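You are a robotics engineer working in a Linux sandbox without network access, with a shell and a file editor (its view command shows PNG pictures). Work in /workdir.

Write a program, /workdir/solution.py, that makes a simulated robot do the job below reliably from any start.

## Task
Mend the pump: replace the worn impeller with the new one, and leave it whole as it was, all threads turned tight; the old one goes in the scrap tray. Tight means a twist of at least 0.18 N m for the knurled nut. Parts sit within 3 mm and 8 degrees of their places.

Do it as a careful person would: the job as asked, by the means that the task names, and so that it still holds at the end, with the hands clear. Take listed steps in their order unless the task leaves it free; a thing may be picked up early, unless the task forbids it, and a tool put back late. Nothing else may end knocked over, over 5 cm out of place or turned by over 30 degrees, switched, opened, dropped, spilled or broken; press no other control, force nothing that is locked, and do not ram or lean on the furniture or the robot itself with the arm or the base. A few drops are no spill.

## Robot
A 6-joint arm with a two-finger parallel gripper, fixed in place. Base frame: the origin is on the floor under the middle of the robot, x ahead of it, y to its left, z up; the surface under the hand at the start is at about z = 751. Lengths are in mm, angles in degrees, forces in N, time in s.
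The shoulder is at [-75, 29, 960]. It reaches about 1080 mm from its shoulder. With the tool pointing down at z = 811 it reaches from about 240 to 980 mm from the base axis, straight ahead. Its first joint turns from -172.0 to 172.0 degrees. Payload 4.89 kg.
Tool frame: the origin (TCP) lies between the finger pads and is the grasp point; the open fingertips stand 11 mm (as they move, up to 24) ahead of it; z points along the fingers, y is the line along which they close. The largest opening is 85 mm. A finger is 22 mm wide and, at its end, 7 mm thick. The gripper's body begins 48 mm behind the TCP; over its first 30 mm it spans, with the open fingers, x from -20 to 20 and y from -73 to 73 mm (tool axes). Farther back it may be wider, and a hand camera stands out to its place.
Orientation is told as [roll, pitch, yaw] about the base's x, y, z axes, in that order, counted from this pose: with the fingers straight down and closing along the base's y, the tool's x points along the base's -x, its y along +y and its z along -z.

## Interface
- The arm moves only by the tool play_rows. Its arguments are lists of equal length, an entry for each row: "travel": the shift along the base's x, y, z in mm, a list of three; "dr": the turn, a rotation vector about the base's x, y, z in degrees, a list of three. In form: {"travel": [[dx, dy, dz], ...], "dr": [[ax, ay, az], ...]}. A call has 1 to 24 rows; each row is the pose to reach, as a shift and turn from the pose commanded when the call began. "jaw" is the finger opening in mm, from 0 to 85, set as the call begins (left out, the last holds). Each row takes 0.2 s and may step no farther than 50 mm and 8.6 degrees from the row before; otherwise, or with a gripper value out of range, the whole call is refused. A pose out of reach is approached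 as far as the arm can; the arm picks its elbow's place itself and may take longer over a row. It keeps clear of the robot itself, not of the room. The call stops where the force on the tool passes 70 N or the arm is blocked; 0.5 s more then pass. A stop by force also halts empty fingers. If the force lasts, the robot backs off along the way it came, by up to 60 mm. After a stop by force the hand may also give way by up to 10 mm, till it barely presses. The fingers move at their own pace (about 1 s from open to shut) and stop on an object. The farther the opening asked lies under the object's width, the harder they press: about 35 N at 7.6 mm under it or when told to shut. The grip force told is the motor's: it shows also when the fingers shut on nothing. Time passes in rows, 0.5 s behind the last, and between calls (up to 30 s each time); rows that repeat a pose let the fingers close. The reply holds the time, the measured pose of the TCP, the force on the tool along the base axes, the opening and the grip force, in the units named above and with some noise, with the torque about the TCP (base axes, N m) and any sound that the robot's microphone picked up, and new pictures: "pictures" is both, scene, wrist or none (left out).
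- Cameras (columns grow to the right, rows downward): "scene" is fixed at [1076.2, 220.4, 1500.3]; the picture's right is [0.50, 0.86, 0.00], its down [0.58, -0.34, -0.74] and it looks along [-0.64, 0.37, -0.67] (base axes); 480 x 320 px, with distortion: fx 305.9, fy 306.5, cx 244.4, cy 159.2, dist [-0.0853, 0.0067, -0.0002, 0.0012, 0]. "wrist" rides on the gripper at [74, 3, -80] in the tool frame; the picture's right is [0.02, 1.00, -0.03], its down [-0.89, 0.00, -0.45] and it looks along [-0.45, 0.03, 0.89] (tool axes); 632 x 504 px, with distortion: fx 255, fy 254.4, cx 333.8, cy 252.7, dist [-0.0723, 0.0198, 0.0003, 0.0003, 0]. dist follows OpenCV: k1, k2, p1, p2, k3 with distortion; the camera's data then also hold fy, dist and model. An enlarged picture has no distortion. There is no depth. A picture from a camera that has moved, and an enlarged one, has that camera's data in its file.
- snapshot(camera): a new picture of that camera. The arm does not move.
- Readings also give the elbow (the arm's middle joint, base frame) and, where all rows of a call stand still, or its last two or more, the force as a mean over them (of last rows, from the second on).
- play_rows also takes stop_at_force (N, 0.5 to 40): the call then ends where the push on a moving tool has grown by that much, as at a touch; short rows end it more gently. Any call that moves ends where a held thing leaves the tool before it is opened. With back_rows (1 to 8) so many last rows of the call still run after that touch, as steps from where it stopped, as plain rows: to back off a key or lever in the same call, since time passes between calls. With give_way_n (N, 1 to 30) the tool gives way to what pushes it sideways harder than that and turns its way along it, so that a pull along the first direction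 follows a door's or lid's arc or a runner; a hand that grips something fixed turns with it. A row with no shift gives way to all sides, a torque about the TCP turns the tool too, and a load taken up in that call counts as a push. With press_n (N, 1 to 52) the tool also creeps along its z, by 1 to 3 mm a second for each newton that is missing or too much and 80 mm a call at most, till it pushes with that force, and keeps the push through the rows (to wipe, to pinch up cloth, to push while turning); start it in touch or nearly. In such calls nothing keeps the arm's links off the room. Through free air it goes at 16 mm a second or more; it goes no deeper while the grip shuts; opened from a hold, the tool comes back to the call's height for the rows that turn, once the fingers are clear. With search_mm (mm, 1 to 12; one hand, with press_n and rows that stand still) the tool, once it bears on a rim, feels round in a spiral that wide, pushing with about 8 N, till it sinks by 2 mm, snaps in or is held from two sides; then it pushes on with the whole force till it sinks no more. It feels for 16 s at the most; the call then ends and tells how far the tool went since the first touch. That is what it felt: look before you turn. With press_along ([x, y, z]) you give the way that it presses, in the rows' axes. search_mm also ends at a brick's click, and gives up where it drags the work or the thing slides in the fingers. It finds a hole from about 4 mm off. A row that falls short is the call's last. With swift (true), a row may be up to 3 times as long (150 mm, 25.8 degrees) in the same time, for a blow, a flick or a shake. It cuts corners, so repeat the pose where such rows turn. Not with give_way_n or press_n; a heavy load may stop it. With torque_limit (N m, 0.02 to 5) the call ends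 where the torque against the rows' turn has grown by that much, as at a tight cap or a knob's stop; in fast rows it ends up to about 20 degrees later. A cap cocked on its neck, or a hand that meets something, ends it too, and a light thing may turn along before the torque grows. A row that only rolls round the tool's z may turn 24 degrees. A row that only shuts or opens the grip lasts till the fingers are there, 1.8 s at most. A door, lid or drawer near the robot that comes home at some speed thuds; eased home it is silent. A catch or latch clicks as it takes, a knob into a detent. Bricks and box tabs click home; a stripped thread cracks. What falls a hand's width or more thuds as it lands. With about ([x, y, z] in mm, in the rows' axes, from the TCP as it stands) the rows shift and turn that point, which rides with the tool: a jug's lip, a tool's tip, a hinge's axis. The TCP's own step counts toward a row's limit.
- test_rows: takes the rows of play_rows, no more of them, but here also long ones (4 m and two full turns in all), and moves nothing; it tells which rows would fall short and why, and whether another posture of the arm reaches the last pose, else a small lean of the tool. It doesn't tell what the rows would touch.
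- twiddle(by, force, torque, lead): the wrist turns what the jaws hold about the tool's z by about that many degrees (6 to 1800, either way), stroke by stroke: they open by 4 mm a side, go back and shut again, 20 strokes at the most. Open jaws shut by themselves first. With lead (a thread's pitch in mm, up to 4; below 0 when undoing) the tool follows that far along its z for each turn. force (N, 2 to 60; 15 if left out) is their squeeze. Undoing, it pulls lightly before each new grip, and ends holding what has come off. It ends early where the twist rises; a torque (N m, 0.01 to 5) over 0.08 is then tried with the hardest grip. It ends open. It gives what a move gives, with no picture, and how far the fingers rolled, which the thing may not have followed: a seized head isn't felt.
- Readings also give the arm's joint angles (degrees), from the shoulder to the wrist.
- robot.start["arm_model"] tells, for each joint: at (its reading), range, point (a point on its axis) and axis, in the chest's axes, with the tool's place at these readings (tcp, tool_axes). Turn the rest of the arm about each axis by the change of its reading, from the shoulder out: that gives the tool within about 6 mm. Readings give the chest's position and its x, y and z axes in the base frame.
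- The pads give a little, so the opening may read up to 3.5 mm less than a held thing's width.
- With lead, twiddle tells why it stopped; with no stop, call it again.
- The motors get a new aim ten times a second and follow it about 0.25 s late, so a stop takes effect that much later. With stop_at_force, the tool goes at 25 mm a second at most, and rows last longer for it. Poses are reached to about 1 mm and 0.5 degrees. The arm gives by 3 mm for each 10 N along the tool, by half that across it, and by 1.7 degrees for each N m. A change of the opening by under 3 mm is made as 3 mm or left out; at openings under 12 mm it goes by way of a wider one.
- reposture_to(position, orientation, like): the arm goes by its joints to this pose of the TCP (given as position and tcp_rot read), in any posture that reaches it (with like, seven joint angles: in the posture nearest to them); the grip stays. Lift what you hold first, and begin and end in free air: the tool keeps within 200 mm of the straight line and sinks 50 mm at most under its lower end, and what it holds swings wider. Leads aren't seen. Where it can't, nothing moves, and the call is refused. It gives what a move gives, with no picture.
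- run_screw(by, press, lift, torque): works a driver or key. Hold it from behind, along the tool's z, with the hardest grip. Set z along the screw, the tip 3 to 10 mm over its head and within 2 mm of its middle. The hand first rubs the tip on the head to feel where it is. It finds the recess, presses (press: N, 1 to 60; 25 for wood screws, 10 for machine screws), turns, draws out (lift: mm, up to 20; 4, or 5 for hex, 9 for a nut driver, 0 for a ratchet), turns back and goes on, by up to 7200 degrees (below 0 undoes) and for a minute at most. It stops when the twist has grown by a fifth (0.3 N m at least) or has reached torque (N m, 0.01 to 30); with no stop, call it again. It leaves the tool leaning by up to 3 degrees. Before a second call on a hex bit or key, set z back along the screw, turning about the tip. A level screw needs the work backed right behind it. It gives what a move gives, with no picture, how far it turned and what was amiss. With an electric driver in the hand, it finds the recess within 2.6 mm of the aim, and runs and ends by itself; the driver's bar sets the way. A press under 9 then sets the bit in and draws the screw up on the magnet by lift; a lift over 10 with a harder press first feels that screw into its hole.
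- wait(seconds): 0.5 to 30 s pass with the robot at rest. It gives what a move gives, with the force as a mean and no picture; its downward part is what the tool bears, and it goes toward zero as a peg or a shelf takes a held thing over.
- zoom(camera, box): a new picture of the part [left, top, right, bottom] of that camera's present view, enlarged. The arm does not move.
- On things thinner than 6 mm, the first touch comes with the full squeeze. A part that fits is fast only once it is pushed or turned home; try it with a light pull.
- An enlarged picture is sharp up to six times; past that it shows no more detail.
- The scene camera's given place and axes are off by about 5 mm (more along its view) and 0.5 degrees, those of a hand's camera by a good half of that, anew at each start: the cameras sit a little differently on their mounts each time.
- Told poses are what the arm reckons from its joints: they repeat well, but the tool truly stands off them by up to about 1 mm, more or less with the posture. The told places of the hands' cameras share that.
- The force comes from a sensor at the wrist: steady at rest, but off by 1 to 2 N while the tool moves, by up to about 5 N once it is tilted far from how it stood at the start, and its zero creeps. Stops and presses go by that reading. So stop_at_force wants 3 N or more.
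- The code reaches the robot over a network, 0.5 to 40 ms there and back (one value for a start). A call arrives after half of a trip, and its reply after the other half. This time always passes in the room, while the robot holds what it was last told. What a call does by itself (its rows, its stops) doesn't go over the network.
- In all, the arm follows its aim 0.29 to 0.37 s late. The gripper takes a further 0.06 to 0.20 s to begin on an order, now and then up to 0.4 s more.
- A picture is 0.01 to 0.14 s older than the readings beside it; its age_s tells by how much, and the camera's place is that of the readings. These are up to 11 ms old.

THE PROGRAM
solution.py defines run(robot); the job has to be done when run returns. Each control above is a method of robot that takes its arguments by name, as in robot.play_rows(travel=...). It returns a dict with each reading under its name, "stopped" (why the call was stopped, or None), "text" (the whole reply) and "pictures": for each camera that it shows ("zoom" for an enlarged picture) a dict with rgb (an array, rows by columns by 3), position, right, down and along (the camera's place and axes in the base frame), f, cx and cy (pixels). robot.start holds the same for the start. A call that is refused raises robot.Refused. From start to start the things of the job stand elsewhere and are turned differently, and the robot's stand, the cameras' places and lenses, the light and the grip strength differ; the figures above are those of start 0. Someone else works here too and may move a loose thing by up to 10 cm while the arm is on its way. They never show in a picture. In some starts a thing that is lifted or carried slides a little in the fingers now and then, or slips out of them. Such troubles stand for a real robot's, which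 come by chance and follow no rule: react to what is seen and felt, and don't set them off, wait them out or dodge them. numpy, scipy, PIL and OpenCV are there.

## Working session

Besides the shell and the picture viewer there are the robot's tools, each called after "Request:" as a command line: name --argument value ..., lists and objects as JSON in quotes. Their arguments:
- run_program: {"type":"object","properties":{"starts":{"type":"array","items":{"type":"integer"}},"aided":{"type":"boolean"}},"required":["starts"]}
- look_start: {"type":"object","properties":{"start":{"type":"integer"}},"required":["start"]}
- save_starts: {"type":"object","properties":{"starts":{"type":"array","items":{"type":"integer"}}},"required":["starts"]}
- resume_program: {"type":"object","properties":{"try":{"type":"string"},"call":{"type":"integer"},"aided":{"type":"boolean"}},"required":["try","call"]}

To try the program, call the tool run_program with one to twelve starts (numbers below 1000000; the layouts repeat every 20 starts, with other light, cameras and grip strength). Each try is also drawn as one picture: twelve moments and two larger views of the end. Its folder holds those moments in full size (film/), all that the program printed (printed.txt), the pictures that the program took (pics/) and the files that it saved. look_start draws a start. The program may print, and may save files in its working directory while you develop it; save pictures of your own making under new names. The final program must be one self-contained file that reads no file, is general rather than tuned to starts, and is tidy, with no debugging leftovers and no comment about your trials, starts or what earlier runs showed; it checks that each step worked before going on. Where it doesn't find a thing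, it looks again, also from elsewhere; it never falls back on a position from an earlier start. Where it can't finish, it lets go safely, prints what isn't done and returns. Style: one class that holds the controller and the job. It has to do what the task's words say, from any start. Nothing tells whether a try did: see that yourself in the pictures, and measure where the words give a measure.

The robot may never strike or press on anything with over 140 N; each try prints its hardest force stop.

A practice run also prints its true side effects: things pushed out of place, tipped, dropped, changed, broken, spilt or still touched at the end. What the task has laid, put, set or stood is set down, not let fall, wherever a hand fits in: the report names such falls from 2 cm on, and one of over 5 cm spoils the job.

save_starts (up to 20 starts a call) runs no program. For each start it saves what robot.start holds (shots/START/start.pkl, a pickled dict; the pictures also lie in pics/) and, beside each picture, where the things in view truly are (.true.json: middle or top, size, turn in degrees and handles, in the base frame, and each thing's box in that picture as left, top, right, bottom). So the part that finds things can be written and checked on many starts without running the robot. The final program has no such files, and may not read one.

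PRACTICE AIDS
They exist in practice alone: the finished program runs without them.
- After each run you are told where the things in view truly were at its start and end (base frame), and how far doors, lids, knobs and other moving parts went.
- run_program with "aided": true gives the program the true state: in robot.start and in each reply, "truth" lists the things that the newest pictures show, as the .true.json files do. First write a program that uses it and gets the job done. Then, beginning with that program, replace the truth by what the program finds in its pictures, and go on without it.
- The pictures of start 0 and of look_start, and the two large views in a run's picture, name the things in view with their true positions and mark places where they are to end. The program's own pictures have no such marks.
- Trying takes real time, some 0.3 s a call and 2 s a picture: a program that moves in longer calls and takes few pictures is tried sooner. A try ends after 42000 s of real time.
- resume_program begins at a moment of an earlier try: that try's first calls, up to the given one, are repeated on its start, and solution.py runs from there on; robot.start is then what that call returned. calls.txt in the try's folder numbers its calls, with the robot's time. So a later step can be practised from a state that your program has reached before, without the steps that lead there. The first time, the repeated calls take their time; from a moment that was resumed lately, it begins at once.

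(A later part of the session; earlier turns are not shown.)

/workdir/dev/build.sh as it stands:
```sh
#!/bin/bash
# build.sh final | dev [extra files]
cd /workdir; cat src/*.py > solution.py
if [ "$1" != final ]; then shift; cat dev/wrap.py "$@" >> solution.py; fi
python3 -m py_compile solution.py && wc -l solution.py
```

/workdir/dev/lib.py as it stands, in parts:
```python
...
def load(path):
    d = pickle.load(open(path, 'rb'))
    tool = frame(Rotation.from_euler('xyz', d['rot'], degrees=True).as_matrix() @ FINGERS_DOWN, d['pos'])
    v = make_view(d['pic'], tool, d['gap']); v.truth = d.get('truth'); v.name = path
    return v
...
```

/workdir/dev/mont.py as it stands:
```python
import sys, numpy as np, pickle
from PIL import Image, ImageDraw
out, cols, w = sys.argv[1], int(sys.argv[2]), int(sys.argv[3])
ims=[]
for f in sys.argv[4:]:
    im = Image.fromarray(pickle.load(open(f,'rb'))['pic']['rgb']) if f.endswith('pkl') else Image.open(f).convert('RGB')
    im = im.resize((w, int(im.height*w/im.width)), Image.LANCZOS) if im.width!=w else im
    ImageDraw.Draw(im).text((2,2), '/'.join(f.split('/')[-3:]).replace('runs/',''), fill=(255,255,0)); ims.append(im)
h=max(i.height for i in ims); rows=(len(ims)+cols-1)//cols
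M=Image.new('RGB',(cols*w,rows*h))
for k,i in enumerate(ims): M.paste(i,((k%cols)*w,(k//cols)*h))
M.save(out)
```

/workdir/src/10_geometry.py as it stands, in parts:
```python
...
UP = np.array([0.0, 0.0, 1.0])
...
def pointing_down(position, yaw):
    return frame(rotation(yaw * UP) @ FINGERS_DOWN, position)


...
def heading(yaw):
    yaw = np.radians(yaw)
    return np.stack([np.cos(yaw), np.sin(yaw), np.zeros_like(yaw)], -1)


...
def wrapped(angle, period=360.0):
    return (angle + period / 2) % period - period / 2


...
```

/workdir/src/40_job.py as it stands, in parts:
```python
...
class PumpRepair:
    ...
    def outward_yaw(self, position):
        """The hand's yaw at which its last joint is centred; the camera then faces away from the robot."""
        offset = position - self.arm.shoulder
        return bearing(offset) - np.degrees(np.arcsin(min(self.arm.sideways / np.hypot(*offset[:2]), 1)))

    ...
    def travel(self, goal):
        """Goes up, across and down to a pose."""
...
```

```bash
cd /workdir && n=$(grep -n "attempt screw on nut 1" runs/012_start21/log.txt | cut -d: -f1); sed -n "$n,\$p" runs/012_start21/log.txt | awk '/> line_up/{f=1} f' | head -90 | cut -c1-270
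```

```text
> line_up  13.696661251067964 
> check_hold
> sight first nut 
  c363 zoom pic 58 [227, 305, 381, 428]
    fit pic 58 n 100 [544.24 563.57 923.08] yaw -5.1 tilt 0.6 share 0.77 0.0s
< sight first nut [544.24 563.57 923.08] yaw -5.1 tilt 0.6 ERR [0.2  0.49 0.64] yaw -0.0 tilt 1
< check_hold slid 0.52 in_hand [-1.68  0.37 26.23] yaw -135.2 tilt 179.5
  c364 t 502.2 2 [  1.    0.9 -19. ] [-0.5  0.3  0.1]  -> [544.1, 562.9, 930.3] [0.5, 0.4, 39.7] j -1.0 F [0.5, 0.1, -0.5] Tz 0.02 gap 25.4 41.6 
> lower_onto  8.696661251067964
  c365 t 505.3 13 [  0.2  -0.  -18.7] [-0.2 -0.1  0.1] {'stop_at_force': 5} -> [544.3, 562.9, 915.0] [0.0, 0.8, 40.2] j -1.3 F [0.2, 1.0, 0.1] Tz 0.01 gap 25.4 41.7 stopped in row 13: the force on the tool changed by as much as was asked; the commanded pose now lies on 
> check_hold
> sight first nut 
  c366 t 506.1 1 [0. 0. 0.] [0. 0. 0.]  -> [544.3, 562.9, 915.0] [0.0, 0.8, 40.2] j -1.3 F [-0.1, 1.0, 0.4] Tz 0.01 gap 25.4 42.0 
  c367 zoom pic 59 [226, 305, 381, 429]
    fit pic 59 n 100 [544.53 564.26 888.39] yaw -4.6 tilt 0.3 share 0.79 0.0s
< sight first nut [544.53 564.26 888.39] yaw -4.6 tilt 0.3 ERR [-0.45  0.29  0.96] yaw 0.0 tilt 0
< check_hold slid 0.68 in_hand [-1.42  0.89 26.59] yaw -135.2 tilt 179.4
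  c368 t 507.3 1 [0. 0. 0.] [0. 0. 0.] {'jaw': 41.15055219845608} -> [544.3, 562.9, 915.0] [0.0, 0.8, 40.2] j -1.3 F [0.9, 0.5, -0.2] Tz 0.0 gap 41.7 0.1 
> run_down first nut
  c369 t 508.7 1 [0. 0. 0.] [0. 0. 0.] {'jaw': 39.15055219845608} -> [544.3, 562.9, 915.0] [0.0, 0.8, 40.2] j -1.3 F [0.7, 0.2, -0.3] Tz 0.01 gap 38.2 0.1 
  c370 t 510.8 7 [-0. -0. -0.] [  1.7   1.4 158.7]  -> [544.3, 562.4, 915.3] [0.3, -0.8, -161.1] j -160.0 F [0.4, -0.1, -0.2] Tz 0.0 gap 38.2 0.1 
  c371 t 511.5 1 [-0.3  0.8 -0.9] [ 0.5 -0.7  0. ]  -> [544.0, 563.9, 914.2] [-0.2, -0.1, -161.2] j -159.8 F [0.2, 0.3, 0.0] Tz -0.01 gap 38.2 0.1 
  c372 t 512.9 1 [0. 0. 0.] [0. 0. 0.] {'jaw': 0} -> [544.5, 563.5, 914.3] [-0.1, -0.1, -161.3] j -159.8 F [1.4, -1.5, 0.1] Tz -0.01 gap 27.3 42.1 
  c373 t 517.6 14 [-0.   0.  -0.9] [  -0.7    0.3 -320. ] {'torque_limit': 0.1, 'press_n': 4} -> [544.5, 563.4, 913.6] [0.0, -0.1, -121.3] j 160.3 F [0.7, -0.7, 4.0] Tz 0.03 gap 27.3 41.6 
  c374 t 519.2 1 [0. 0. 0.] [0. 0. 0.] {'jaw': 39.15055219845608} -> [544.5, 563.4, 913.6] [0.0, -0.1, -121.3] j 160.3 F [0.7, 0.3, 0.0] Tz 0.01 gap 39.4 0.1 
  c375 t 522.6 14 [-0. -0. -0.] [  0.3   0.5 320.3]  -> [544.3, 563.7, 911.7] [0.0, -0.1, -160.8] j -160.2 F [0.9, 0.2, -0.6] Tz 0.0 gap 39.4 0.1 
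  c376 t 523.4 1 [-0.3 -0.5  2.1] [ 0.  -0.1 -0.2]  -> [543.9, 562.9, 913.8] [0.0, -0.1, -161.1] j -160.0 F [0.6, 0.4, -0.6] Tz -0.02 gap 39.4 0.1 
  c377 t 524.8 1 [0. 0. 0.] [0. 0. 0.] {'jaw': 0} -> [543.8, 563.3, 913.8] [-0.1, -0.1, -161.1] j -160.0 F [0.2, 1.7, -0.5] Tz -0.01 gap 27.3 41.6 
  c378 t 529.0 14 [-0.   0.  -0.9] [  -0.7    0.3 -320. ] {'torque_limit': 0.1} -> [544.0, 562.6, 913.0] [0.0, 0.1, -121.5] j 160.3 F [2.8, -1.9, -0.5] Tz 0.02 gap 27.3 41.8 
  c379 t 530.1 1 [0. 0. 0.] [0. 0. 0.] {'jaw': 39.15055219845608} -> [544.0, 562.6, 913.0] [0.0, 0.1, -121.0] j 159.9 F [1.3, 0.3, -0.4] Tz -0.02 gap 38.6 0.2 
  c380 t 533.7 14 [ 0.  0. -0.] [ -0.3  -0.5 319.9]  -> [544.2, 563.0, 913.0] [0.0, 0.1, -161.3] j -159.8 F [1.1, 0.3, -0.8] Tz -0.01 gap 38.6 0.1 
  c381 t 535.1 1 [0. 0. 0.] [0. 0. 0.] {'jaw': 0} -> [544.0, 563.3, 912.8] [0.0, 0.1, -161.2] j -159.9 F [0.6, 1.7, -0.5] Tz 0.02 gap 26.9 41.7 
  c382 t 538.9 14 [ 0.   0.  -0.9] [   0.5    0.2 -320. ] {'torque_limit': 0.1} -> [544.1, 563.0, 912.3] [-0.1, 0.0, -121.3] j 160.2 F [0.9, -0.6, -0.4] Tz 0.03 gap 26.9 41.3 
  c383 t 540.1 1 [0. 0. 0.] [0. 0. 0.] {'jaw': 39.15055219845608} -> [544.1, 563.0, 912.3] [-0.1, 0.0, -121.3] j 160.2 F [0.8, 0.0, -0.5] Tz 0.0 gap 39.8 0.1 
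  c384 t 543.5 14 [-0.  0. -0.] [  0.5  -0.3 320.2]  -> [544.5, 563.2, 911.9] [0.1, 0.0, -160.9] j -160.2 F [0.5, 0.2, -0.8] Tz -0.01 gap 39.8 0.0 
  c385 t 544.8 1 [0. 0. 0.] [0. 0. 0.] {'jaw': 0} -> [544.3, 563.5, 912.0] [0.0, 0.0, -160.9] j -160.2 F [0.2, 1.7, -0.2] Tz 0.03 gap 26.1 41.6 
  c386 t 548.2 14 [ 0.   0.  -0.9] [   0.    0. -320.] {'torque_limit': 0.1} -> [544.5, 563.6, 910.9] [0.0, 0.1, -121.4] j 160.3 F [3.2, 3.3, -0.4] Tz 0.02 gap 25.7 41.8 
  c387 t 549.4 1 [0. 0. 0.] [0. 0. 0.] {'jaw': 39.15055219845608} -> [543.9, 562.9, 911.0] [0.0, 0.1, -120.9] j 159.8 F [0.7, 0.5, -0.1] Tz 0.0 gap 39.8 0.1 
  c388 t 552.8 14 [ 0.  0. -0.] [ -0.3  -0.5 319.8]  -> [543.8, 563.3, 911.0] [0.0, -0.1, -161.1] j -160.0 F [0.6, 0.2, -0.4] Tz -0.02 gap 39.8 0.0 
  c389 t 554.2 1 [0. 0. 0.] [0. 0. 0.] {'jaw': 0} -> [543.9, 563.3, 911.1] [0.0, -0.1, -161.1] j -159.9 F [1.0, -0.2, 0.0] Tz -0.03 gap 25.4 42.3 
  c390 t 559.2 14 [-0.  -0.  -0.9] [  -0.5   -0.2 -320. ] {'torque_limit': 0.1} -> [544.0, 562.8, 910.1] [-0.1, -0.1, -121.3] j 160.1 F [0.4, 0.0, -0.3] Tz 0.02 gap 25.4 42.0 
  c391 t 560.4 1 [0. 0. 0.] [0. 0. 0.] {'jaw': 39.15055219845608} -> [544.0, 562.8, 910.2] [-0.1, -0.1, -121.4] j 160.3 F [0.6, 0.0, -0.5] Tz 0.01 gap 39.4 0.0 
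  c392 t 563.8 14 [-0. -0. -0.] [  0.8   0.2 320.3]  -> [544.1, 562.7, 909.9] [0.2, 0.2, -160.6] j -160.4 F [1.0, -0.1, -0.2] Tz 0.0 gap 39.8 0.0 
  c393 t 565.2 1 [0. 0. 0.] [0. 0. 0.] {'jaw': 0} -> [543.9, 563.2, 910.1] [0.1, 0.2, -160.7] j -160.3 F [0.7, 0.4, -0.3] Tz 0.0 gap 26.1 41.9 
  c394 t 568.5 14 [ 0.  -0.  -0.9] [   1.2   -0.2 -320. ] {'torque_limit': 0.1} -> [544.4, 563.3, 909.6] [0.0, -0.1, -1.2] j 40.1 F [0.6, 0.6, -0.2] Tz -0.21 gap 25.4 41.6 stopped in row 11: the torque grew by the amount asked; the commanded pose is now the measured one
> twist_up first nut 0.17
  c395 t 569.5 1 [0. 0. 0.] [0. 0. 0.] {'jaw': 39.15055219845608} -> [544.4, 563.2, 909.6] [0.0, -0.1, -0.8] j 39.7 F [1.0, 0.5, -0.6] Tz 0.0 gap 39.8 0.1 
  c396 t 570.9 1 [0. 0. 0.] [0. 0. 0.] {'jaw': 0} -> [544.4, 563.3, 909.7] [0.0, -0.1, -0.8] j 39.7 F [0.7, 0.2, -0.5] Tz -0.01 gap 25.4 41.6 
  c397 t 571.7 1 [0. 0. 0.] [0. 0. 0.]  -> [544.4, 563.3, 909.7] [0.0, -0.1, -0.8] j 39.7 F [0.9, 0.6, -0.1] Tz -0.01 gap 25.4 42.0 
  c398 t 572.5 1 [0. 0. 0.] [0. 0. 0.]  -> [544.4, 563.3, 909.7] [0.0, -0.1, -0.8] j 39.7 F [0.9, 0.4, -0.4] Tz 0.0 gap 25.4 41.9 
  c399 t 573.3 1 [0. 0. 0.] [0. 0. 0.]  -> [544.4, 563.3, 909.7] [0.0, -0.1, -0.8] j 39.7 F [1.0, 0.6, -0.4] Tz -0.01 gap 25.4 41.8 
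  c400 t 574.0 1 [ 0. -0. -0.] [ 0. -0. -2.]  -> [544.4, 563.3, 909.7] [0.0, -0.1, -2.5] j 41.4 F [1.3, 0.2, -0.6] Tz 0.25 gap 25.4 41.7 
  c401 t 574.8 1 [ 0. -0. -0.] [ 0. -0. -2.]  -> [544.4, 563.2, 909.7] [0.0, -0.1, -4.1] j 43.0 F [1.2, 0.0, -0.4] Tz 0.26 gap 25.4 41.9 
< twist_up True
  c402 t 576.0 1 [0. 0. 0.] [0. 0. 0.] {'jaw': 41.15055219845608} -> [544.5, 563.2, 909.7] [0.0, -0.1, -4.8] j 43.8 F [0.8, 0.0, -0.3] Tz 0.0 gap 41.7 0.1 
  c403 t 577.2 3 [ 0.  0. 25.] [0. 0. 0.]  -> [544.4, 563.2, 934.7] [0.0, -0.1, -4.8] j 43.8 F [1.0, 0.2, -1.7] Tz -0.04 gap 41.7 0.0 
> unscrew first nut
> sight_pump
  c404 t 579.4 8 [ 13.1 -41.5  33.1] [-0.   0.1 40.5]  -> [558.1, 521.8, 967.7] [0.1, 0.0, 35.5] j 0.1 F [0.3, 0.7, -1.0] Tz 0.0 gap 41.3 0.1 
  c405 t 580.2 1 [0. 0. 0.] [0. 0. 0.]  -> [558.0, 522.1, 967.5] [0.1, 0.0, 35.4] j 0.2 F [0.6, 0.8, -0.8] Tz -0.01 gap 41.3 0.1 
  c406 zoom pic 60 [96, 68, 507, 396]
    fit pic 60 n 242 [528.34 500.89 877.64] yaw -13.5 tilt 0.0 share 0.69 0.0s
< sight_pump [528.34 500.89 877.64] yaw -13.5 tilt 0.0 lifts [2. 7. 7.]
  c407 t 581.6 4 [-14.8  40.7 -28.9] [-0.1 -0.1  3.6]  -> [542.6, 562.6, 938.9] [0.0, 0.1, 39.2] j -0.3 F [0.9, -0.2, -0.1] Tz -0.01 gap 41.3 0.0 
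  c408 t 583.8 8 [  0.6   0.2 -28.3] [ 0.1 -0.1 -0.2] {'stop_at_force': 5} -> [543.4, 562.8, 910.4] [0.0, 0.1, 39.2] j -0.3 F [1.1, 0.1, -0.2] Tz -0.01 gap 41.3 0.2 
  c409 t 585.2 1 [0. 0. 0.] [0. 0. 0.] {'jaw': 39.15055219845608} -> [543.5, 562.6, 910.5] [-0.1, 0.1, 39.0] j 0.0 F [0.8, 0.2, -0.3] Tz 0.01 gap 38.2 0.1 
  c410 t 586.8 1 [0. 0. 0.] [0. 0. 0.] {'jaw': 0} -> [543.4, 562.8, 910.6] [-0.1, 0.1, 39.0] j -0.1 F [0.2, 0.8, 0.0] Tz 0.01 gap 25.7 41.9 
  c411 t 588.4 5 [0.  0.  0.1] [ 0.   0.1 30. ]  -> [543.7, 562.6, 910.6] [-0.1, 0.1, 68.9] j -29.9 F [1.2, -0.2, -0.6] Tz -0.02 gap 25.4 41.8 
  c412 t 590.2 6 [-0.   0.   0.4] [ -0.1   0.3 130.1]  -> [544.7, 563.3, 911.2] [0.0, 0.1, -161.1] j -160.0 F [7.4, 4.2, -0.5] Tz -0.03 gap 25.4 42.1 
  c413 t 591.8 1 [0. 0. 0.] [0. 0. 0.] {'jaw': 39.15055219845608} -> [544.8, 563.4, 911.2] [0.0, 0.1, -160.9] j -160.1 F [0.9, -0.2, -0.5] Tz -0.01 gap 39.8 0.0 
  c414 t 595.2 14 [ 0.  0. -0.] [   0.5    0.2 -320.1]  -> [543.1, 562.8, 911.1] [0.2, -0.3, -121.3] j 160.3 F [0.9, 0.0, -0.6] Tz 0.0 gap 39.8 0.1 
  c415 t 596.6 1 [0. 0. 0.] [0. 0. 0.] {'jaw': 0} -> [543.6, 562.6, 911.2] [0.3, -0.3, -121.2] j 160.3 F [1.8, -0.7, -0.8] Tz 0.03 gap 26.1 42.1 
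  c416 t 598.6 7 [-0.   0.   0.5] [ -0.3   1.2 160.3]  -> [544.5, 563.9, 911.8] [-0.1, -0.1, 39.6] j -0.6 F [5.6, 4.1, -0.8] Tz -0.01 gap 25.4 42.5 
  c417 t 600.6 7 [-0.   0.   0.5] [ -0.4   0.  159.4]  -> [542.8, 562.9, 912.1] [-0.3, 0.2, -161.3] j -159.8 F [0.2, 2.7, 0.1] Tz -0.04 gap 25.4 42.0 
  c418 t 601.5 1 [0. 0. 0.] [0. 0. 0.] {'jaw': 39.15055219845608} -> [542.9, 562.8, 912.1] [-0.6, 0.7, -161.3] j -159.8 F [1.2, 0.2, -1.0] Tz 0.01 gap 39.8 0.1 
  c419 t 604.9 14 [ 0.  0. -0.] [   2.6    4.4 -319.8]  -> [543.6, 562.4, 912.1] [0.2, 0.7, -121.2] j 160.1 F [0.4, 0.4, -0.5] Tz 0.0 gap 39.8 0.0 
  c420 t 605.7 1 [-0.4  0.4 -0.5] [-0.5  0.5  0.2]  -> [542.8, 563.2, 911.0] [0.2, 0.2, -121.2] j 160.2 F [1.2, 0.2, -0.4] Tz -0.01 gap 39.8 0.1 
  c421 t 607.1 1 [0. 0. 0.] [0. 0. 0.] {'jaw': 0} -> [543.3, 562.8, 911.2] [0.3, 0.2, -121.2] j 160.2 F [2.8, -1.5, -0.3] Tz 0.01 gap 25.4 42.0 
  c422 t 609.1 7 [-0.  -0.   0.5] [ -1.   -0.  160.2]  -> [543.7, 563.5, 911.8] [0.0, -0.6, 39.2] j -0.3 F [3.9, 1.3, -0.4] Tz -0.03 gap 25.4 41.9 
  c423 t 611.0 7 [-0.  -0.   0.5] [ -1.3  -1.1 159.7]  -> [543.0, 562.7, 912.1] [-0.5, 0.5, -161.3] j -159.9 F [1.9, -0.3, -0.6] Tz 0.01 gap 25.4 41.4 
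  c424 t 612.2 1 [0. 0. 0.] [0. 0. 0.] {'jaw': 39.15055219845608} -> [543.0, 562.9, 912.4] [-0.7, 0.7, -161.2] j -159.9 F [0.9, -0.3, -0.7] Tz 0.0 gap 39.8 0.1 
  c425 t 615.6 14 [ 0.  0. -0.] [   2.4    5.  -319.9]  -> [543.1, 562.9, 912.4] [-0.1, 1.2, -121.0] j 159.8 F [0.9, 0.1, -0.8] Tz 0.02 gap 39.8 0.2 
  c426 t 616.4 1 [ 0.1 -0.1 -0.1] [-1.1  0.5 -0. ]  -> [543.4, 563.5, 912.6] [0.2, -0.3, -121.1] j 160.2 F [1.1, 0.4, -0.5] Tz -0.01 gap 39.8 0.1 
  c427 t 617.8 1 [0. 0. 0.] [0. 0. 0.] {'jaw': 0} -> [543.5, 563.2, 912.7] [0.2, -0.3, -121.1] j 160.1 F [2.0, -0.5, -0.4] Tz 0.02 gap 25.4 41.7 
  c428 t 619.8 7 [-0.   0.   0.5] [ -0.    1.  160.1]  -> [543.7, 563.4, 913.1] [-0.1, 0.1, 39.1] j -0.1 F [4.0, 2.4, -0.6] Tz -0.03 gap 25.4 42.2 
  c429 t 621.7 7 [0.  0.  0.5] [  0.    0.4 159.9]  -> [543.2, 563.1, 913.7] [0.0, 0.0, -161.2] j -159.9 F [1.1, -0.3, -0.5] Tz -0.02 gap 25.4 42.0 
  c430 t 622.9 1 [0. 0. 0.] [0. 0. 0.] {'jaw': 39.15055219845608} -> [543.2, 563.1, 913.7] [0.0, 0.0, -161.2] j -159.8 F [1.1, 0.2, -0.8] Tz -0.01 gap 39.8 0.0 
  c431 t 626.3 14 [ 0.  0. -0.] [   0.     0.  -319.8]  -> [543.2, 563.0, 913.2] [-0.1, 0.1, -121.0] j 160.0 F [1.0, -0.1, -0.9] Tz -0.01 gap 39.8 0.1 
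  c432 t 627.7 1 [0. 0. 0.] [0. 0. 0.] {'jaw': 0} -> [543.3, 563.0, 913.3] [-0.1, 0.1, -121.0] j 159.9 F [1.5, -0.2, -0.6] Tz 0.0 gap 25.4 41.7 
  c433 t 629.7 7 [ 0.  -0.   0.5] [  0.1  -0.4 159.9]  -> [543.5, 563.3, 913.7] [-0.1, 0.1, 39.3] j -0.3 F [3.2, 3.2, -1.0] Tz -0.03 gap 25.4 41.7 
```

```bash
cd /workdir && n=$(grep -n "attempt put the worn" runs/012_start29/log.txt | cut -d: -f1); sed -n "$n,\$p" runs/012_start29/log.txt | grep -v "^  c" | head -14 | cut -c1-200; for s in 20 21 22 24 25 26 27 30 33 34 36; do echo -n "$s: "; grep "fit pic" runs/012_start$s/log.txt | grep " n 290 " | sed 's/.*share //' | cut -d' ' -f1 | tr '\n' ' '; echo; done
```

```text
> attempt put the worn impeller in the tray 
> sight_pump
    fit pic 29 n 290 [ 207.74 -721.27  873.75] yaw -127.6 tilt 0.0 share 0.00 0.0s
    fit pic 30 n 290 [ 105.78 -673.74  873.75] yaw -70.6 tilt 0.0 share 0.17 2.0s
    fit pic 31 n 290 [ 106.15 -674.18  873.75] yaw -71.3 tilt 0.0 share 0.18 1.9s
    fit pic 32 n 290 [ 105.76 -673.77  873.75] yaw -70.6 tilt 0.0 share 0.17 2.0s
! sight_pump the pump is not to be seen
> back_off
> sight_pump
    fit pic 33 n 290 [ 207.74 -721.27  873.75] yaw -127.6 tilt 0.0 share 0.00 0.0s
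    fit pic 34 n 290 [ 105.78 -673.8   873.75] yaw -70.7 tilt 0.0 share 0.19 2.0s
    fit pic 35 n 290 [ 105.88 -673.85  873.75] yaw -70.8 tilt 0.0 share 0.18 1.9s
    fit pic 36 n 290 [ 105.8  -673.74  873.75] yaw -70.6 tilt 0.0 share 0.19 2.0s
! sight_pump the pump is not to be seen
20: 0.74 0.71 0.70 0.69 
21: 0.66 0.65 0.63 0.65 
22: 0.73 0.70 0.71 0.69 
24: 0.70 0.69 0.68 0.70 
25: 0.74 0.74 0.71 0.72 
26: 0.69 0.68 0.66 0.61 
27: 0.68 0.67 0.64 0.65 
30: 0.68 0.66 0.65 0.65 
33: 0.69 0.63 0.66 0.65 0.66 
34: 0.73 0.72 0.71 0.67 
36: 0.71 0.71 0.69 0.68 
```

```bash
cd /workdir && cat > dev/turns.py <<'EOF'
import sys,re,glob
for d in sorted(glob.glob('/workdir/runs/%s_start*'%sys.argv[1])):
    L=open(d+'/log.txt').read().split('\n'); out=[]; on=False; j=0
    for l in L:
        m=re.search(r' j (-?[\d.]+) .* gap ([\d.]+) ([\d.]+)',l)
        if l.startswith('> run_down'): on=True; t=0
        if m:
            if on and float(m.group(3))>20 and 'jaw' not in l: t+=float(m.group(1))-j
            j=float(m.group(1))
        if on and l.startswith('< twist_up True'): on=False; out.append('%.2f'%(t/360))
    print(d[-7:],out,[l[:95] for l in L if l.startswith('< survey')], [l[-22:] for l in L if l.startswith('< sight_pump')][:1])
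EOF
python3 dev/turns.py 012; ls runs/012_start29/pics | sed -n 26,36p; python3 dev/mont.py pics/m.png 2 632 $(ls runs/012_start29/pics/*.png | sed -n 30,33p)
```

```text
start20 ['7.13', '7.14', '7.17'] ['< survey mount [ 1.45  1.07 -3.79  0.31 -0.06  0.04] scale 1.0019 pump [578.13 615.01 870.4 ] y'] ['lifts [0.82 2.07 1.05]']
start21 ['5.01', '5.01', '5.02', '5.01', '5.01', '5.03'] ['< survey mount [-0.53 -1.66 -0.28  0.11  0.06  0.05] scale 1.0606 pump [529.56 501.33 877.64] y'] ['lifts [1.84 1.83 0.62]']
start22 ['6.88', '6.89', '6.94'] ['< survey mount [-4.32 -0.43  0.96 -0.06  0.41  0.01] scale 1.0198 pump [454.68 588.06 874.89] y'] ['lifts [0.05 1.57 0.  ]']
start24 ['5.55', '5.56', '5.56'] ['< survey mount [-2.33  2.2   5.44  0.06 -0.35 -0.08] scale 1.0553 pump [ 632.73 -367.87  882.89'] ['lifts [0.05 1.24 0.09]']
start25 ['6.52', '6.52', '6.51'] ['< survey mount [-1.65 -2.88  3.25 -0.24  0.02  0.05] scale 1.0499 pump [455.1  591.31 870.74] y'] ['lifts [0.2  0.62 0.77]']
start26 ['5.39', '5.38', '5.38', '5.35', '5.34', '5.34'] ['< survey mount [-1.94  1.62  2.28 -0.21  0.17  0.03] scale 1.1015 pump [609.97 -59.67 881.88] y'] ['lifts [0.24 0.78 0.13]']
start27 ['5.21', '5.22', '5.22', '5.23', '5.24', '5.21'] ['< survey mount [-2.54 -2.47 -0.48 -0.07  0.05 -0.01] scale 1.1365 pump [406.79 649.2  886.08] y'] ['lifts [1.11 0.32 0.68]']
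start29 [] ['< survey mount [-0.25 -2.59 -0.43  0.1  -0.16 -0.04] scale 1.0742 pump [ 207.79 -721.66  873.75'] ['lifts [1.77 0.43 0.17]']
start30 ['5.92', '5.93', '5.96'] ['< survey mount [ 2.44 -0.26 -2.54 -0.26  0.18 -0.  ] scale 1.1200 pump [377.13 635.84 883.45] y'] ['lifts [0.   0.23 1.19]']
start33 ['6.06', '6.03', '6.07'] ['< survey mount [-2.93 -1.8   0.01 -0.05 -0.14 -0.  ] scale 1.1045 pump [471.36 660.86 880.39] y'] ['lifts [0.04 0.13 0.  ]']
start34 ['5.71', '5.69', '5.71'] ['< survey mount [ 0.28  1.89 -3.66 -0.01  0.21 -0.  ] scale 0.9937 pump [473.21 552.63 876.23] y'] ['lifts [0.32 0.85 1.86]']
start36 ['5.08', '5.07', '5.10', '5.10', '5.09', '5.09'] ['< survey mount [-2.98  0.28  0.13 -0.06  0.09 -0.06] scale 1.0569 pump [ 603.99 -161.4   869.04'] ['lifts [0.31 1.59 0.32]']
041_wrist.png
044_wrist.json
044_wrist.png
048_zoom.json
048_zoom.png
101_zoom.json
101_zoom.png
108_zoom.json
108_zoom.png
111_wrist.json
111_wrist.png
```

View /workdir/pics/m.png

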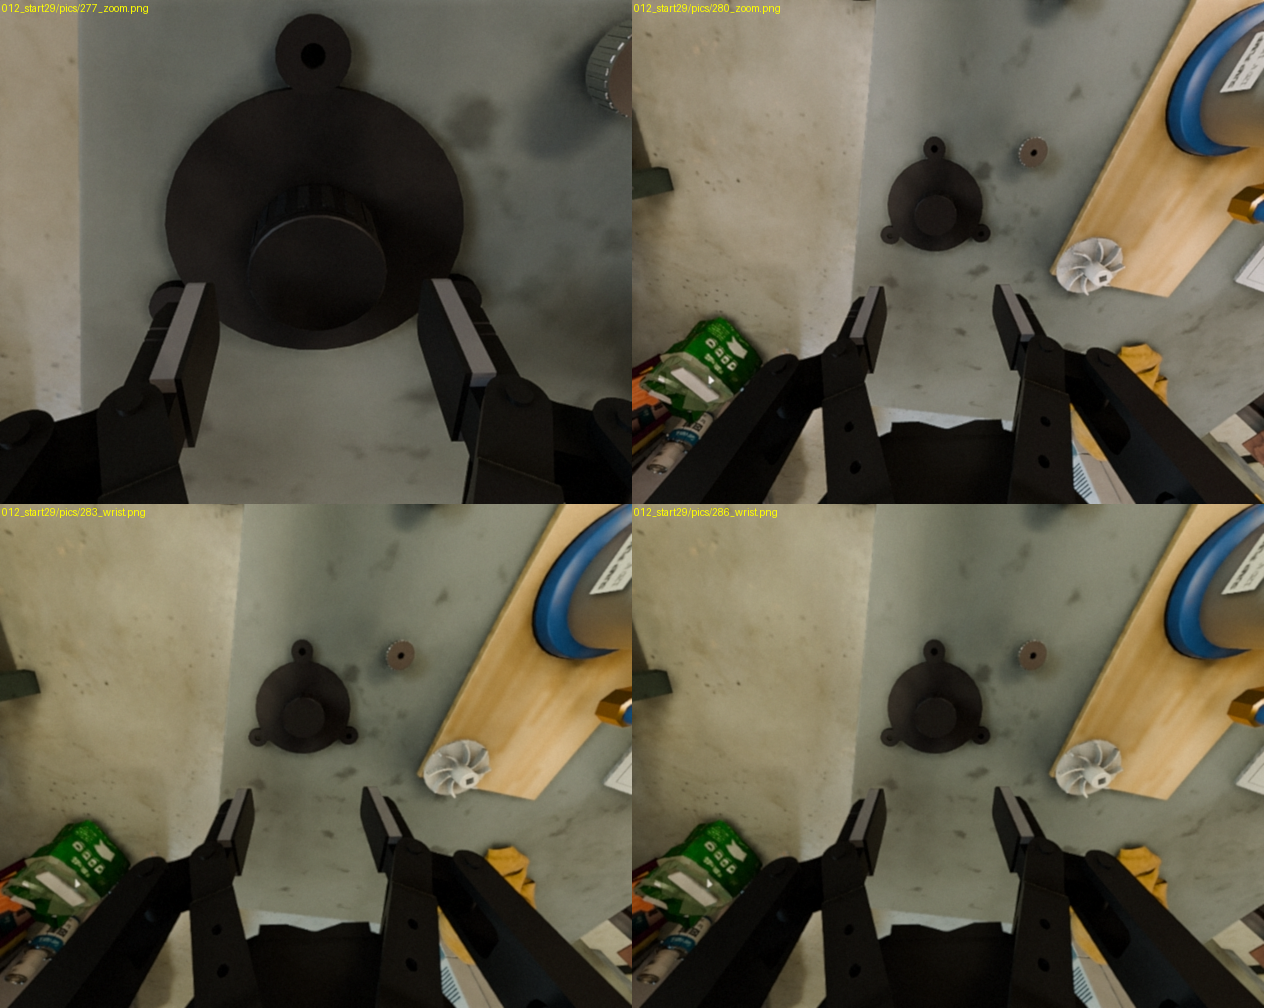

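```bash
cd /workdir && n=$(grep -n "attempt put the worn" runs/012_start29/log.txt | cut -d: -f1); sed -n "$((n-24)),$((n+14))p" runs/012_start29/log.txt | grep "^  c" | cut -c1-400; python3 - <<'EOF'
import pickle
d=pickle.load(open('/workdir/runs/012_start29/rec.pkl','rb'))
print(d['start']['arm_model']); print(d['start']['joint angles'],d['start']['position'])
for i in (265,266,267,276,277,280): print(i+1,d['calls'][i][2].get('joint angles'))
print(d['calls'][277][2]['text'])
EOF
```

```text
  c223 t 363.8 1 [-0.2 -0.7 -9.4] [-0.1  0.  -0.1]  -> [207.7, -722.6, 930.2] [0.0, 0.1, -97.5] j 8.6 F [0.6, -0.3, 0.4] Tz 0.01 gap 61.6 0.0 
  c224 t 364.6 1 [ 0.1  1.1 -0.4] [-0.1  0.  -0.1]  -> [207.9, -721.2, 929.5] [0.0, 0.1, -97.5] j 8.6 F [0.1, 0.3, 0.4] Tz -0.02 gap 61.6 0.1 
  c225 t 366.6 7 [ -0.1  -0.3 -25.6] [-0.1  0.  -0.1] {'stop_at_force': 5} -> [207.7, -721.1, 903.5] [0.0, 0.1, -97.5] j 8.6 F [-0.1, 0.1, 0.7] Tz -0.01 gap 61.6 0.0 
  c226 t 368.4 1 [0. 0. 0.] [0. 0. 0.] {'jaw': 0} -> [207.7, -721.1, 903.7] [0.1, 0.1, -97.9] j 9.0 F [0.5, 0.2, 0.4] Tz 0.0 gap 44.4 30.5 
  c227 t 371.4 12 [ 0.   0.  27.7] [0. 0. 0.] {'stop_at_force': 12} -> [207.8, -721.1, 931.1] [0.1, 0.1, -97.9] j 9.0 F [0.1, 0.2, -1.1] Tz -0.04 gap 44.4 30.1 
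  c228 t 374.2 16 [-303.9   16.  -104. ] [  0.   -0.  -17.4]  -> [-92.2, -705.5, 954.6] [-0.1, -0.2, -114.9] j 2.0 F [0.3, 0.3, -0.3] Tz 0.0 gap 44.4 30.2 out of reach, approached as far as the arm can: row 11 (row 11: the arm would meet the robot's body; short by 4.0 mm and 0.0 degrees)
  c229 t 375.0 1 [0. 0. 0.] [0. 0. 0.]  -> [-91.9, -705.5, 954.4] [-0.2, 0.0, -114.9] j 2.1 F [0.6, 0.1, 0.0] Tz -0.02 gap 44.4 30.5 
  c230 zoom pic 27 [103, 140, 512, 466]
  c231 t 378.4 13 [  -3.9   -0.2 -129.4] [-0.1 -0.2  0. ]  -> [-95.6, -705.3, 824.4] [0.3, -0.1, -114.8] j 1.6 F [0.0, 0.0, -0.1] Tz -0.03 gap 44.4 30.4 
  c232 t 380.6 8 [ -0.2  -0.4 -39.4] [ 0.2  0.2 -0.1] {'stop_at_force': 5} -> [-96.2, -705.9, 785.9] [-0.2, 0.1, -114.8] j 1.7 F [-0.4, 0.0, 0.3] Tz 0.0 gap 44.4 30.3 
  c233 t 382.6 9 [  0.4   0.2 -16.9] [-0.2 -0.2 -0.1] {'stop_at_force': 5} -> [-96.0, -706.0, 776.8] [0.0, 0.1, -114.8] j 1.6 F [-0.2, 0.7, 0.8] Tz -0.02 gap 44.4 30.7 stopped in row 8: the force on the tool changed by as much as was asked; the commanded pose now lies on the row's line, as far along as the tool got
  c234 t 383.8 1 [0. 0. 0.] [0. 0. 0.] {'jaw': 59.11480500571874} -> [-95.9, -706.0, 776.8] [0.0, 0.1, -115.3] j 2.2 F [0.4, -0.1, 1.3] Tz -0.03 gap 59.2 0.1 
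  c235 t 385.2 4 [ 0.  0. 35.] [0. 0. 0.]  -> [-95.8, -705.9, 811.6] [0.0, 0.1, -115.3] j 2.2 F [0.3, -0.3, 0.3] Tz -0.03 gap 59.2 0.0 
  c236 t 386.0 1 [0. 0. 0.] [0. 0. 0.]  -> [-95.8, -706.0, 811.3] [0.0, 0.1, -115.3] j 2.2 F [0.1, -0.2, 0.1] Tz -0.03 gap 59.2 0.0 
  c237 zoom pic 28 [138, 135, 473, 402]
  c238 t 387.8 15 [304.2 -50.3 153. ] [-0.1  0.  26.4]  -> [-95.6, -705.7, 936.3] [0.0, 0.1, -115.3] j 2.2 F [-0.4, 0.2, -0.3] Tz -0.03 gap 59.2 0.1 out of reach, approached as far as the arm can: row 5 (row 5: the arm would meet the robot's body; short by 18.0 mm and 0.0 degrees)
  c239 t 388.6 1 [0. 0. 0.] [0. 0. 0.]  -> [-95.7, -705.7, 936.1] [0.0, 0.1, -115.3] j 2.2 F [-0.1, 0.2, -0.3] Tz -0.03 gap 59.2 0.0 
  c240 zoom pic 29 [0, 0, 632, 504]
  c241 t 389.4 12 [304.4 -65.6 128.2] [-0.1  0.  26.4]  -> [-95.7, -705.7, 936.2] [0.0, 0.1, -115.3] j 2.2 F [-0.2, 0.4, -0.4] Tz -0.03 gap 59.2 0.1 out of reach, approached as far as the arm can: row 1 (row 1: the arm would meet the robot's body; short by 18.0 mm and 0.0 degrees)
  c242 t 390.2 1 [0. 0. 0.] [0. 0. 0.]  -> [-95.7, -705.7, 936.2] [0.0, 0.1, -115.3] j 2.2 F [-0.3, 0.3, -0.4] Tz -0.03 gap 59.2 0.0 
  c243 snapshot pic 30 
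  c244 t 392.6 15 [350.7 -31.8 128.1] [-0.1 -0.  96.4]  -> [-95.7, -705.7, 936.2] [0.0, 0.1, -115.3] j 2.2 F [-0.2, 0.2, -0.3] Tz -0.02 gap 59.2 0.1 out of reach, approached as far as the arm can: row 1 (row 1: the arm would meet the robot's body; short by 18.0 mm and 0.0 degrees)
  c245 t 393.4 1 [0. 0. 0.] [0. 0. 0.]  -> [-95.7, -705.7, 936.2] [0.0, 0.1, -115.3] j 2.2 F [-0.3, 0.2, -0.3] Tz -0.02 gap 59.2 0.1 
  c246 snapshot pic 31 
  c247 t 395.6 11 [256.8 -33.5 128.1] [ -0.1   0.1 -43.6]  -> [-95.7, -705.7, 936.2] [0.0, 0.1, -115.3] j 2.2 F [-0.3, 0.2, -0.3] Tz -0.02 gap 59.2 0.0 out of reach, approached as far as the arm can: row 1 (row 1: the arm would meet the robot's body; short by 18.0 mm and 0.0 degrees)
{'at': [-75.87, -7.91, 0.0, 100.59, 92.75, 89.98, -75.87], 'range': [[-170.0, 170.0], [-95.0, 112.0], [0.0, 0.0], [2.0, 164.0], [-66.0, 273.0], [-170.0, 170.0], [-175.0, 175.0]], 'point': [[60.0, 0.0, 0.0], [193.8, 33.7, 0.0], [193.8, 33.7, 0.0], [52.5, 58.4, 421.0], [148.1, -321.3, 402.6], [271.2, -290.3, 402.6], [295.7, -387.4, 302.7]], 'axis': [[0.0, 0.0, 1.0], [0.9698, 0.2441, 0.0], [0.0, 0.0, 0.0], [0.9698, 0.2441, 0.0], [-0.9698, -0.2441, 0.0], [-0.2441, 0.9698, -0.0012], [0.0006, -0.001, -1.0]], 'slides': [False, False, False, False, False, False, False], 'tcp': [295.8, -387.5, 160.7], 'tool_axes': [[-1.0, 0.0001, -0.0006], [0.0001, 1.0, -0.001], [0.0006, -0.001, -1.0]]}
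[-75.9, -7.9, 0.0, 100.6, 92.8, 90.0, -75.9] [295.7, -387.4, 1120.8]
266 None
267 [-113.1, 34.6, 0.0, 75.0, 109.5, 90.0, 2.2]
268 [-113.1, 34.6, 0.0, 75.0, 109.5, 90.0, 2.2]
277 [-113.1, 34.6, 0.0, 75.0, 109.5, 90.0, 2.2]
278 [-113.1, 34.6, 0.0, 75.0, 109.5, 90.0, 2.2]
281 [-113.1, 34.6, 0.0, 75.0, 109.5, 90.0, 2.2]
t: 424.3
position: [-95.7, -705.7, 936.2]
tcp_rot: [0.0, 0.1, -115.3]
contact_force: [-0.2, 0.0, -0.3]
mean force: [-0.29, 0.17, -0.31]
ft_torque: [-0.01, -0.03, -0.03]
finger_gap: 59.2
gripper_force: 0.0
joint angles: [-113.1, 34.6, 0.0, 75.0, 109.5, 90.0, 2.2]
elbow: [-28.0, -225.0, 1310.1]
joints allow a turn about the tool's z of: [170.0, -170.0]
chest position: [0.1, 0.1, 960.0]
chest axes: [[1.0, 0.0, 0.0], [0.0, 1.0, 0.0], [0.0, 0.0, 1.0]]
```

```bash
cd /workdir && ls runs/012_start36/film runs/012_start36 | head -40; grep -h -i -o "sound[^|]*" runs/012_start*/log.txt | sed 's/[0-9.]\+/N/g' | sort | uniq -c; grep -c "out of reach" runs/012_start*/log.txt; python3 - <<'EOF'
import pickle
for s in (20,36):
    d=pickle.load(open('/workdir/runs/012_start%d/rec.pkl'%s,'rb'))
    T=[c[2]['truth'] for c in d['calls'] if isinstance(c[2],dict) and c[2].get('truth')]
    for t in (T[0],T[-1]):
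        for x in t:
            if 'cover' in x['name'] or x['name']=='scrap': print(s,{k:v for k,v in x.items() if k not in('box','boxes')})
    print(set(x['name'] for t in T for x in t))
EOF
```

```text
runs/012_start36:
calls.txt
film
film.png
log.txt
pics
printed.txt
rec.pkl
solution.py

runs/012_start36/film:
00_0s.png
01_43s.png
02_91s.png
03_150s.png
04_233s.png
05_358s.png
06_548s.png
07_679s.png
08_840s.png
09_1039s.png
10_1286s.png
11_1560s.png
runs/012_start20/log.txt:0
runs/012_start21/log.txt:0
runs/012_start22/log.txt:0
runs/012_start24/log.txt:0
runs/012_start25/log.txt:0
runs/012_start26/log.txt:0
runs/012_start27/log.txt:0
runs/012_start29/log.txt:32
runs/012_start30/log.txt:0
runs/012_start33/log.txt:0
runs/012_start34/log.txt:0
runs/012_start36/log.txt:0
20 {'name': 'intake cover', 'centre': [580.0, 624.0, 884.0], 'size': [126.0, 123.0, 29.0], 'yaw': -13.0, 'tilt': 0, 'foot_top_z': [869.0, 898.0]}
20 {'name': 'scrap', 'top': [392.0, 569.0, 763.0], 'size': [128.0, 128.0], 'yaw': 46.0}
20 {'name': 'intake cover', 'centre': [580.0, 628.0, 884.0], 'size': [126.0, 123.0, 29.0], 'yaw': -13.0, 'tilt': 0, 'foot_top_z': [869.0, 898.0]}
20 {'name': 'scrap', 'top': [392.0, 571.0, 763.0], 'size': [128.0, 128.0], 'yaw': 46.0}
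{'pump work board', 'knurled nut', 'scrap tray', 'yellow t-shirt', 'new impeller', 'scrap', 'sump pump leaflet', 'worn impeller', 'spare sump pump', 'intake cover'}
36 {'name': 'intake cover', 'centre': [614.0, -160.0, 884.0], 'size': [133.0, 130.0, 30.0], 'yaw': -77.0, 'tilt': 0, 'foot_top_z': [869.0, 899.0]}
36 {'name': 'scrap', 'top': [604.0, -7.0, 757.0], 'size': [121.0, 121.0], 'yaw': -167.0}
36 {'name': 'intake cover', 'centre': [611.0, -151.0, 884.0], 'size': [133.0, 130.0, 30.0], 'yaw': -72.0, 'tilt': 0, 'foot_top_z': [869.0, 899.0]}
36 {'name': 'scrap', 'top': [602.0, -3.0, 757.0], 'size': [121.0, 121.0], 'yaw': -167.0}
{'pump work board', 'knurled nut', 'scrap tray', 'yellow t-shirt', 'new impeller', 'scrap', 'sump pump leaflet', 'worn impeller', 'spare sump pump', 'intake cover'}
```

View /workdir/runs/012_start20/film.png

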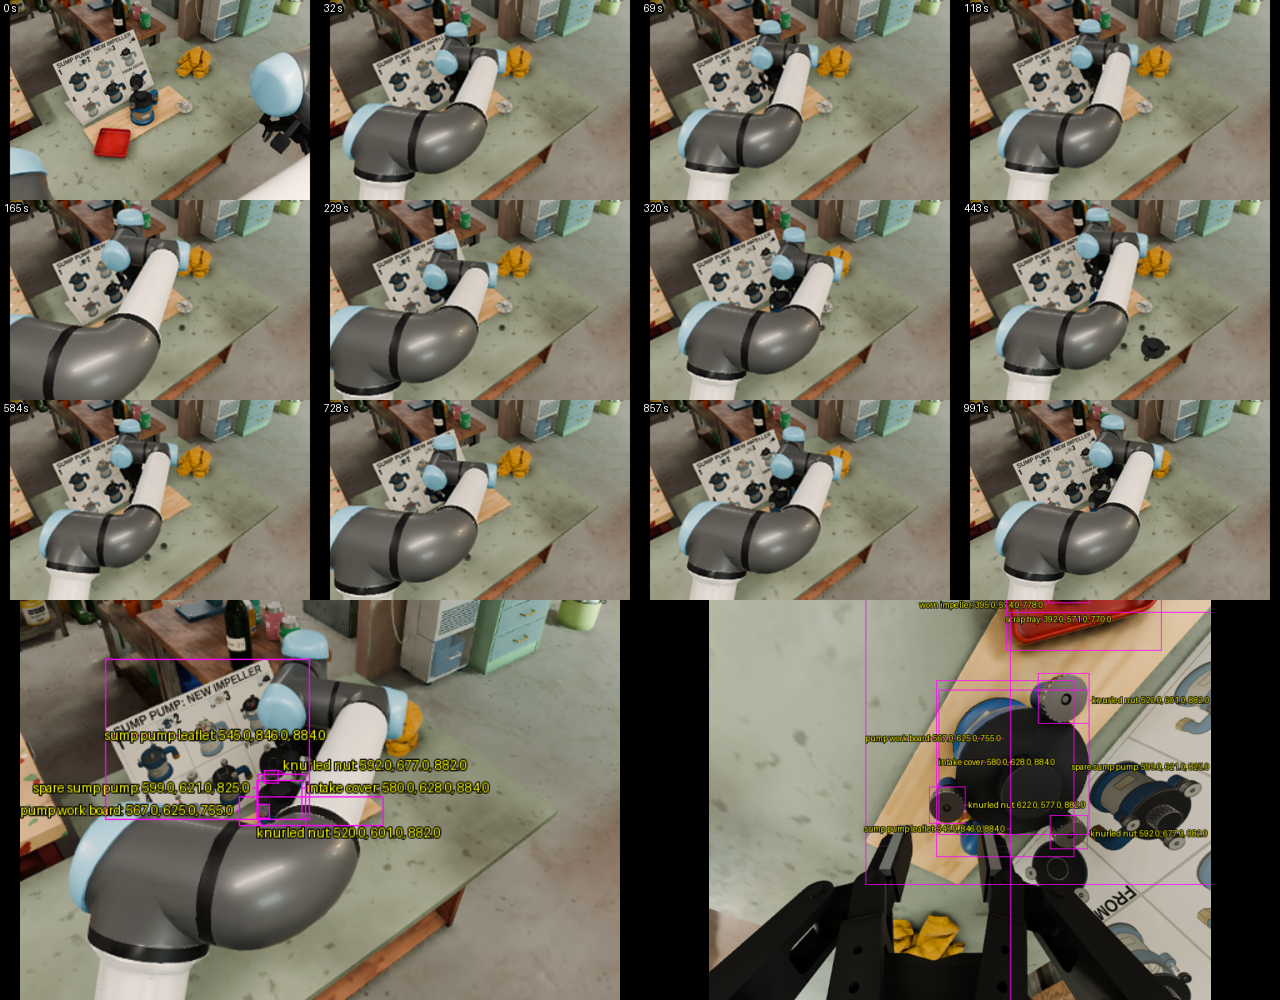

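```bash
cd /workdir && for s in 20 25 36; do grep -E "^> attempt|^< sight_pump" runs/012_start$s/log.txt | awk '/attempt/{printf "| %s ", $3$4$5$6} /sight_pump/{gsub(/[][]/," "); printf "(%.1f %.1f %s) ",$3,$4,$7}'; echo; echo; done
cat > dev/reach.py <<'EOF'
def _main(job, rec):
    R = rec._r
    job.travel(pointing_down(job.arm.shoulder + 650 * heading(0.) + 100 * UP, job.outward_yaw(job.arm.shoulder + 650 * heading(0.))))
    shown = False
    for z in (780, 950, 1090):
        for r in (350, 450, 550, 650, 750, 850):
            res = []
            for sg in (-1, 1):
                A = sg * np.arange(60., 176, 5); P = [np.append((job.arm.shoulder + r * heading(a))[:2], z) for a in A]
                o = job.tool; Y = [a - np.degrees(np.arcsin(job.arm.sideways / r)) for a in A]; y0 = job.outward_yaw(o[:3, 3])
                try: rep = R.test_rows(travel=[(p - o[:3, 3]).tolist() for p in P], dr=[[0, 0, float(wrapped(y - y0))] for y in Y])
                except R.Refused as e: res.append(str(e)[:80]); continue
                if not shown: print({k: str(v)[:700] for k, v in rep.items()}); shown = True
                import re
                bad = [int(x) for x in re.findall(r'row (\d+):', rep['text'])]
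                res.append([round(Y[b - 1]) for b in bad])
            print(z, r, res)
EOF
dev/build.sh dev dev/reach.py
```

```text
| findthepump | findthenewimpeller | takeoffnut1 (578.0 615.1 -12.8) | takeoffnut2 (578.2 615.6 -12.7) | takeoffnut3 (578.2 616.0 -12.8) | takeoffthecover (577.9 615.9 -12.7) | putthewornimpeller (578.1 616.2 -12.6) | fitthenewimpeller (577.9 616.1 -12.6) (578.3 616.5 -12.6) | putthecoverback (578.1 616.5 -12.8) | screwonnut1 (577.9 617.1 -12.7) | screwonnut2 (578.0 617.7 -13.0) | screwonnut3 (577.7 618.3 -12.8) | tightennut1 (577.7 619.7 -12.5) | tightennut2 (577.8 619.1 -13.1) | tightennut3 (577.9 619.1 -13.3) 

| findthepump | findthenewimpeller | takeoffnut1 (455.0 591.3 -5.2) | takeoffnut2 (455.0 590.7 -5.1) | takeoffnut3 (455.6 590.8 -5.0) | takeoffthecover (455.2 590.7 -5.0) | putthewornimpeller (455.4 590.7 -4.9) | fitthenewimpeller (455.1 590.9 -5.0) (455.3 590.9 -4.9) | putthecoverback (455.7 591.1 -4.9) | screwonnut1 (456.0 591.6 -5.2) | screwonnut2 (456.3 591.4 -5.6) | screwonnut3 (457.0 591.7 -5.6) | tightennut1 (457.0 592.0 -6.1) | tightennut2 (457.1 591.9 -6.3) | tightennut3 (457.1 591.9 -6.5) 

| findthepump | findthenewimpeller | takeoffnut1 (604.2 -161.4 -76.8) | takeoffnut2 (604.2 -161.3 -76.6) | takeoffnut3 (604.0 -161.2 -76.5) | takeoffthecover (603.8 -161.1 -76.5) | putthewornimpeller (604.1 -160.9 -76.3) | fitthenewimpeller (604.0 -161.0 -76.3) (604.1 -161.2 -76.3) | putthecoverback (604.4 -161.3 -76.2) | screwonnut1 (604.3 -161.0 -76.1) (604.0 -160.5 -75.8) (603.8 -159.8 -75.3) (603.5 -159.1 -75.0) (603.5 -158.6 -74.4) (603.1 -158.3 -74.2) (602.7 -157.7 -73.8) (602.5 -157.0 -73.5) (602.0 -156.4 -73.0) (601.5 -155.6 -72.6) (601.2 -154.9 -72.1) (600.7 -154.3 -71.8) | letgo 

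1462 solution.py
```

Request:
run_program --starts '[29]' --aided true

```text
start 29: the program ran to its end; ended at 6 s after 37 calls; force stops 0; side effects: none; picture: runs/013_start29/film.png
truly, at the start (base frame, mm): new impeller middle [52.0, -861.0, 771.0], turned -4.0 degrees; intake cover middle [217.0, -728.0, 889.0], turned -128.0 degrees; knurled nut middle [259.0, -761.0, 889.0], turned 170.0 degrees; knurled nut middle [217.0, -657.0, 887.0], turned -128.0 degrees; knurled nut middle [148.0, -746.0, 887.0], turned -128.0 degrees; scrap top [325.0, -567.0, 759.0], turned -33.0 degrees; scrap tray middle [325.0, -567.0, 766.0], turned -33.0 degrees
truly, at the end (base frame, mm): new impeller middle [52.0, -861.0, 771.0], turned -4.0 degrees; intake cover middle [217.0, -728.0, 889.0], turned -128.0 degrees; knurled nut middle [259.0, -761.0, 889.0], turned 170.0 degrees; knurled nut middle [217.0, -657.0, 887.0], turned -128.0 degrees; knurled nut middle [148.0, -746.0, 887.0], turned -128.0 degrees; shaker cord middle [1079.0, -104.0, 928.0]
{'stopped': 'None', 'text': "would fall short: row 6, 7, 8, 9, 10, 11, 12, 13, 14, 15, 16, 17, 18, 19, 20, 21, 22, 23, 24 (row 6: the arm would meet the robot's body; short by 10.0 mm and 2.0 degrees; no clear posture reaches the last pose from here)", 'would fall short': "row 6, 7, 8, 9, 10, 11, 12, 13, 14, 15, 16, 17, 18, 19, 20, 21, 22, 23, 24 (row 6: the arm would meet the robot's body; short by 10.0 mm and 2.0 degrees; no clear posture reaches the last pose from here)", 'truth': "[{'name': 'new impeller', 'centre': [52.0, -861.0, 771.0], 'size': [82.0, 82.0, 31.0], 'yaw': -4.0, 'tilt': 0, 'foot_top_z': [755.0, 786.0]}, {'name': 'intake cover', 'centre': [217.0, -728.0, 889.0],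 'size': [135.0, 132.0, 31.0], 'yaw': -128.0, 'tilt': 0, 'foot_top_z': [873.0, 904.0]}, {'name': 'knurled nut', 'centre': [259.0, -761.0, 889.0], 'size': [28.0, 28.0, 17.0], 'yaw': 170.0, 'tilt': 0, 'foot_top_z': [880.0, 898.0]}, {'name': 'knurled nut', 'centre': [217.0, -657.0, 887.0], 'size': [28.0, 28.0, 17.0], 'yaw': -128.0, 'tilt': 0, 'foot_top_z': [878.0, 896.0]}, {'name': 'knurled nut', 'centre': [148.0, -746.0, 887.0], 'size': [28.0, 28.0, 17.0], 'yaw': -128.0, 'tilt': 0, 'foot_top_z': [", 'pictures': '{}'}
780 350 [[-108], [127]]
780 450 [[-112], [128]]
780 550 [[-114], [126]]
780 650 [[-117], [128]]
780 750 [[-130], [125]]
780 850 [[-154], [126]]
950 350 [[-113], [47]]
950 450 [[-117], [113]]
950 550 [[-119], [126]]
950 650 [[-112], [128]]
950 750 [[-115], [130]]
950 850 [[-154], [126]]
1090 350 [[-113], [37]]
1090 450 [[-112], [98]]
1090 550 [[-119], [126]]
1090 650 [[-112], [128]]
1090 750 [[-115], [130]]
1090 850 [[-69], [51]]
```

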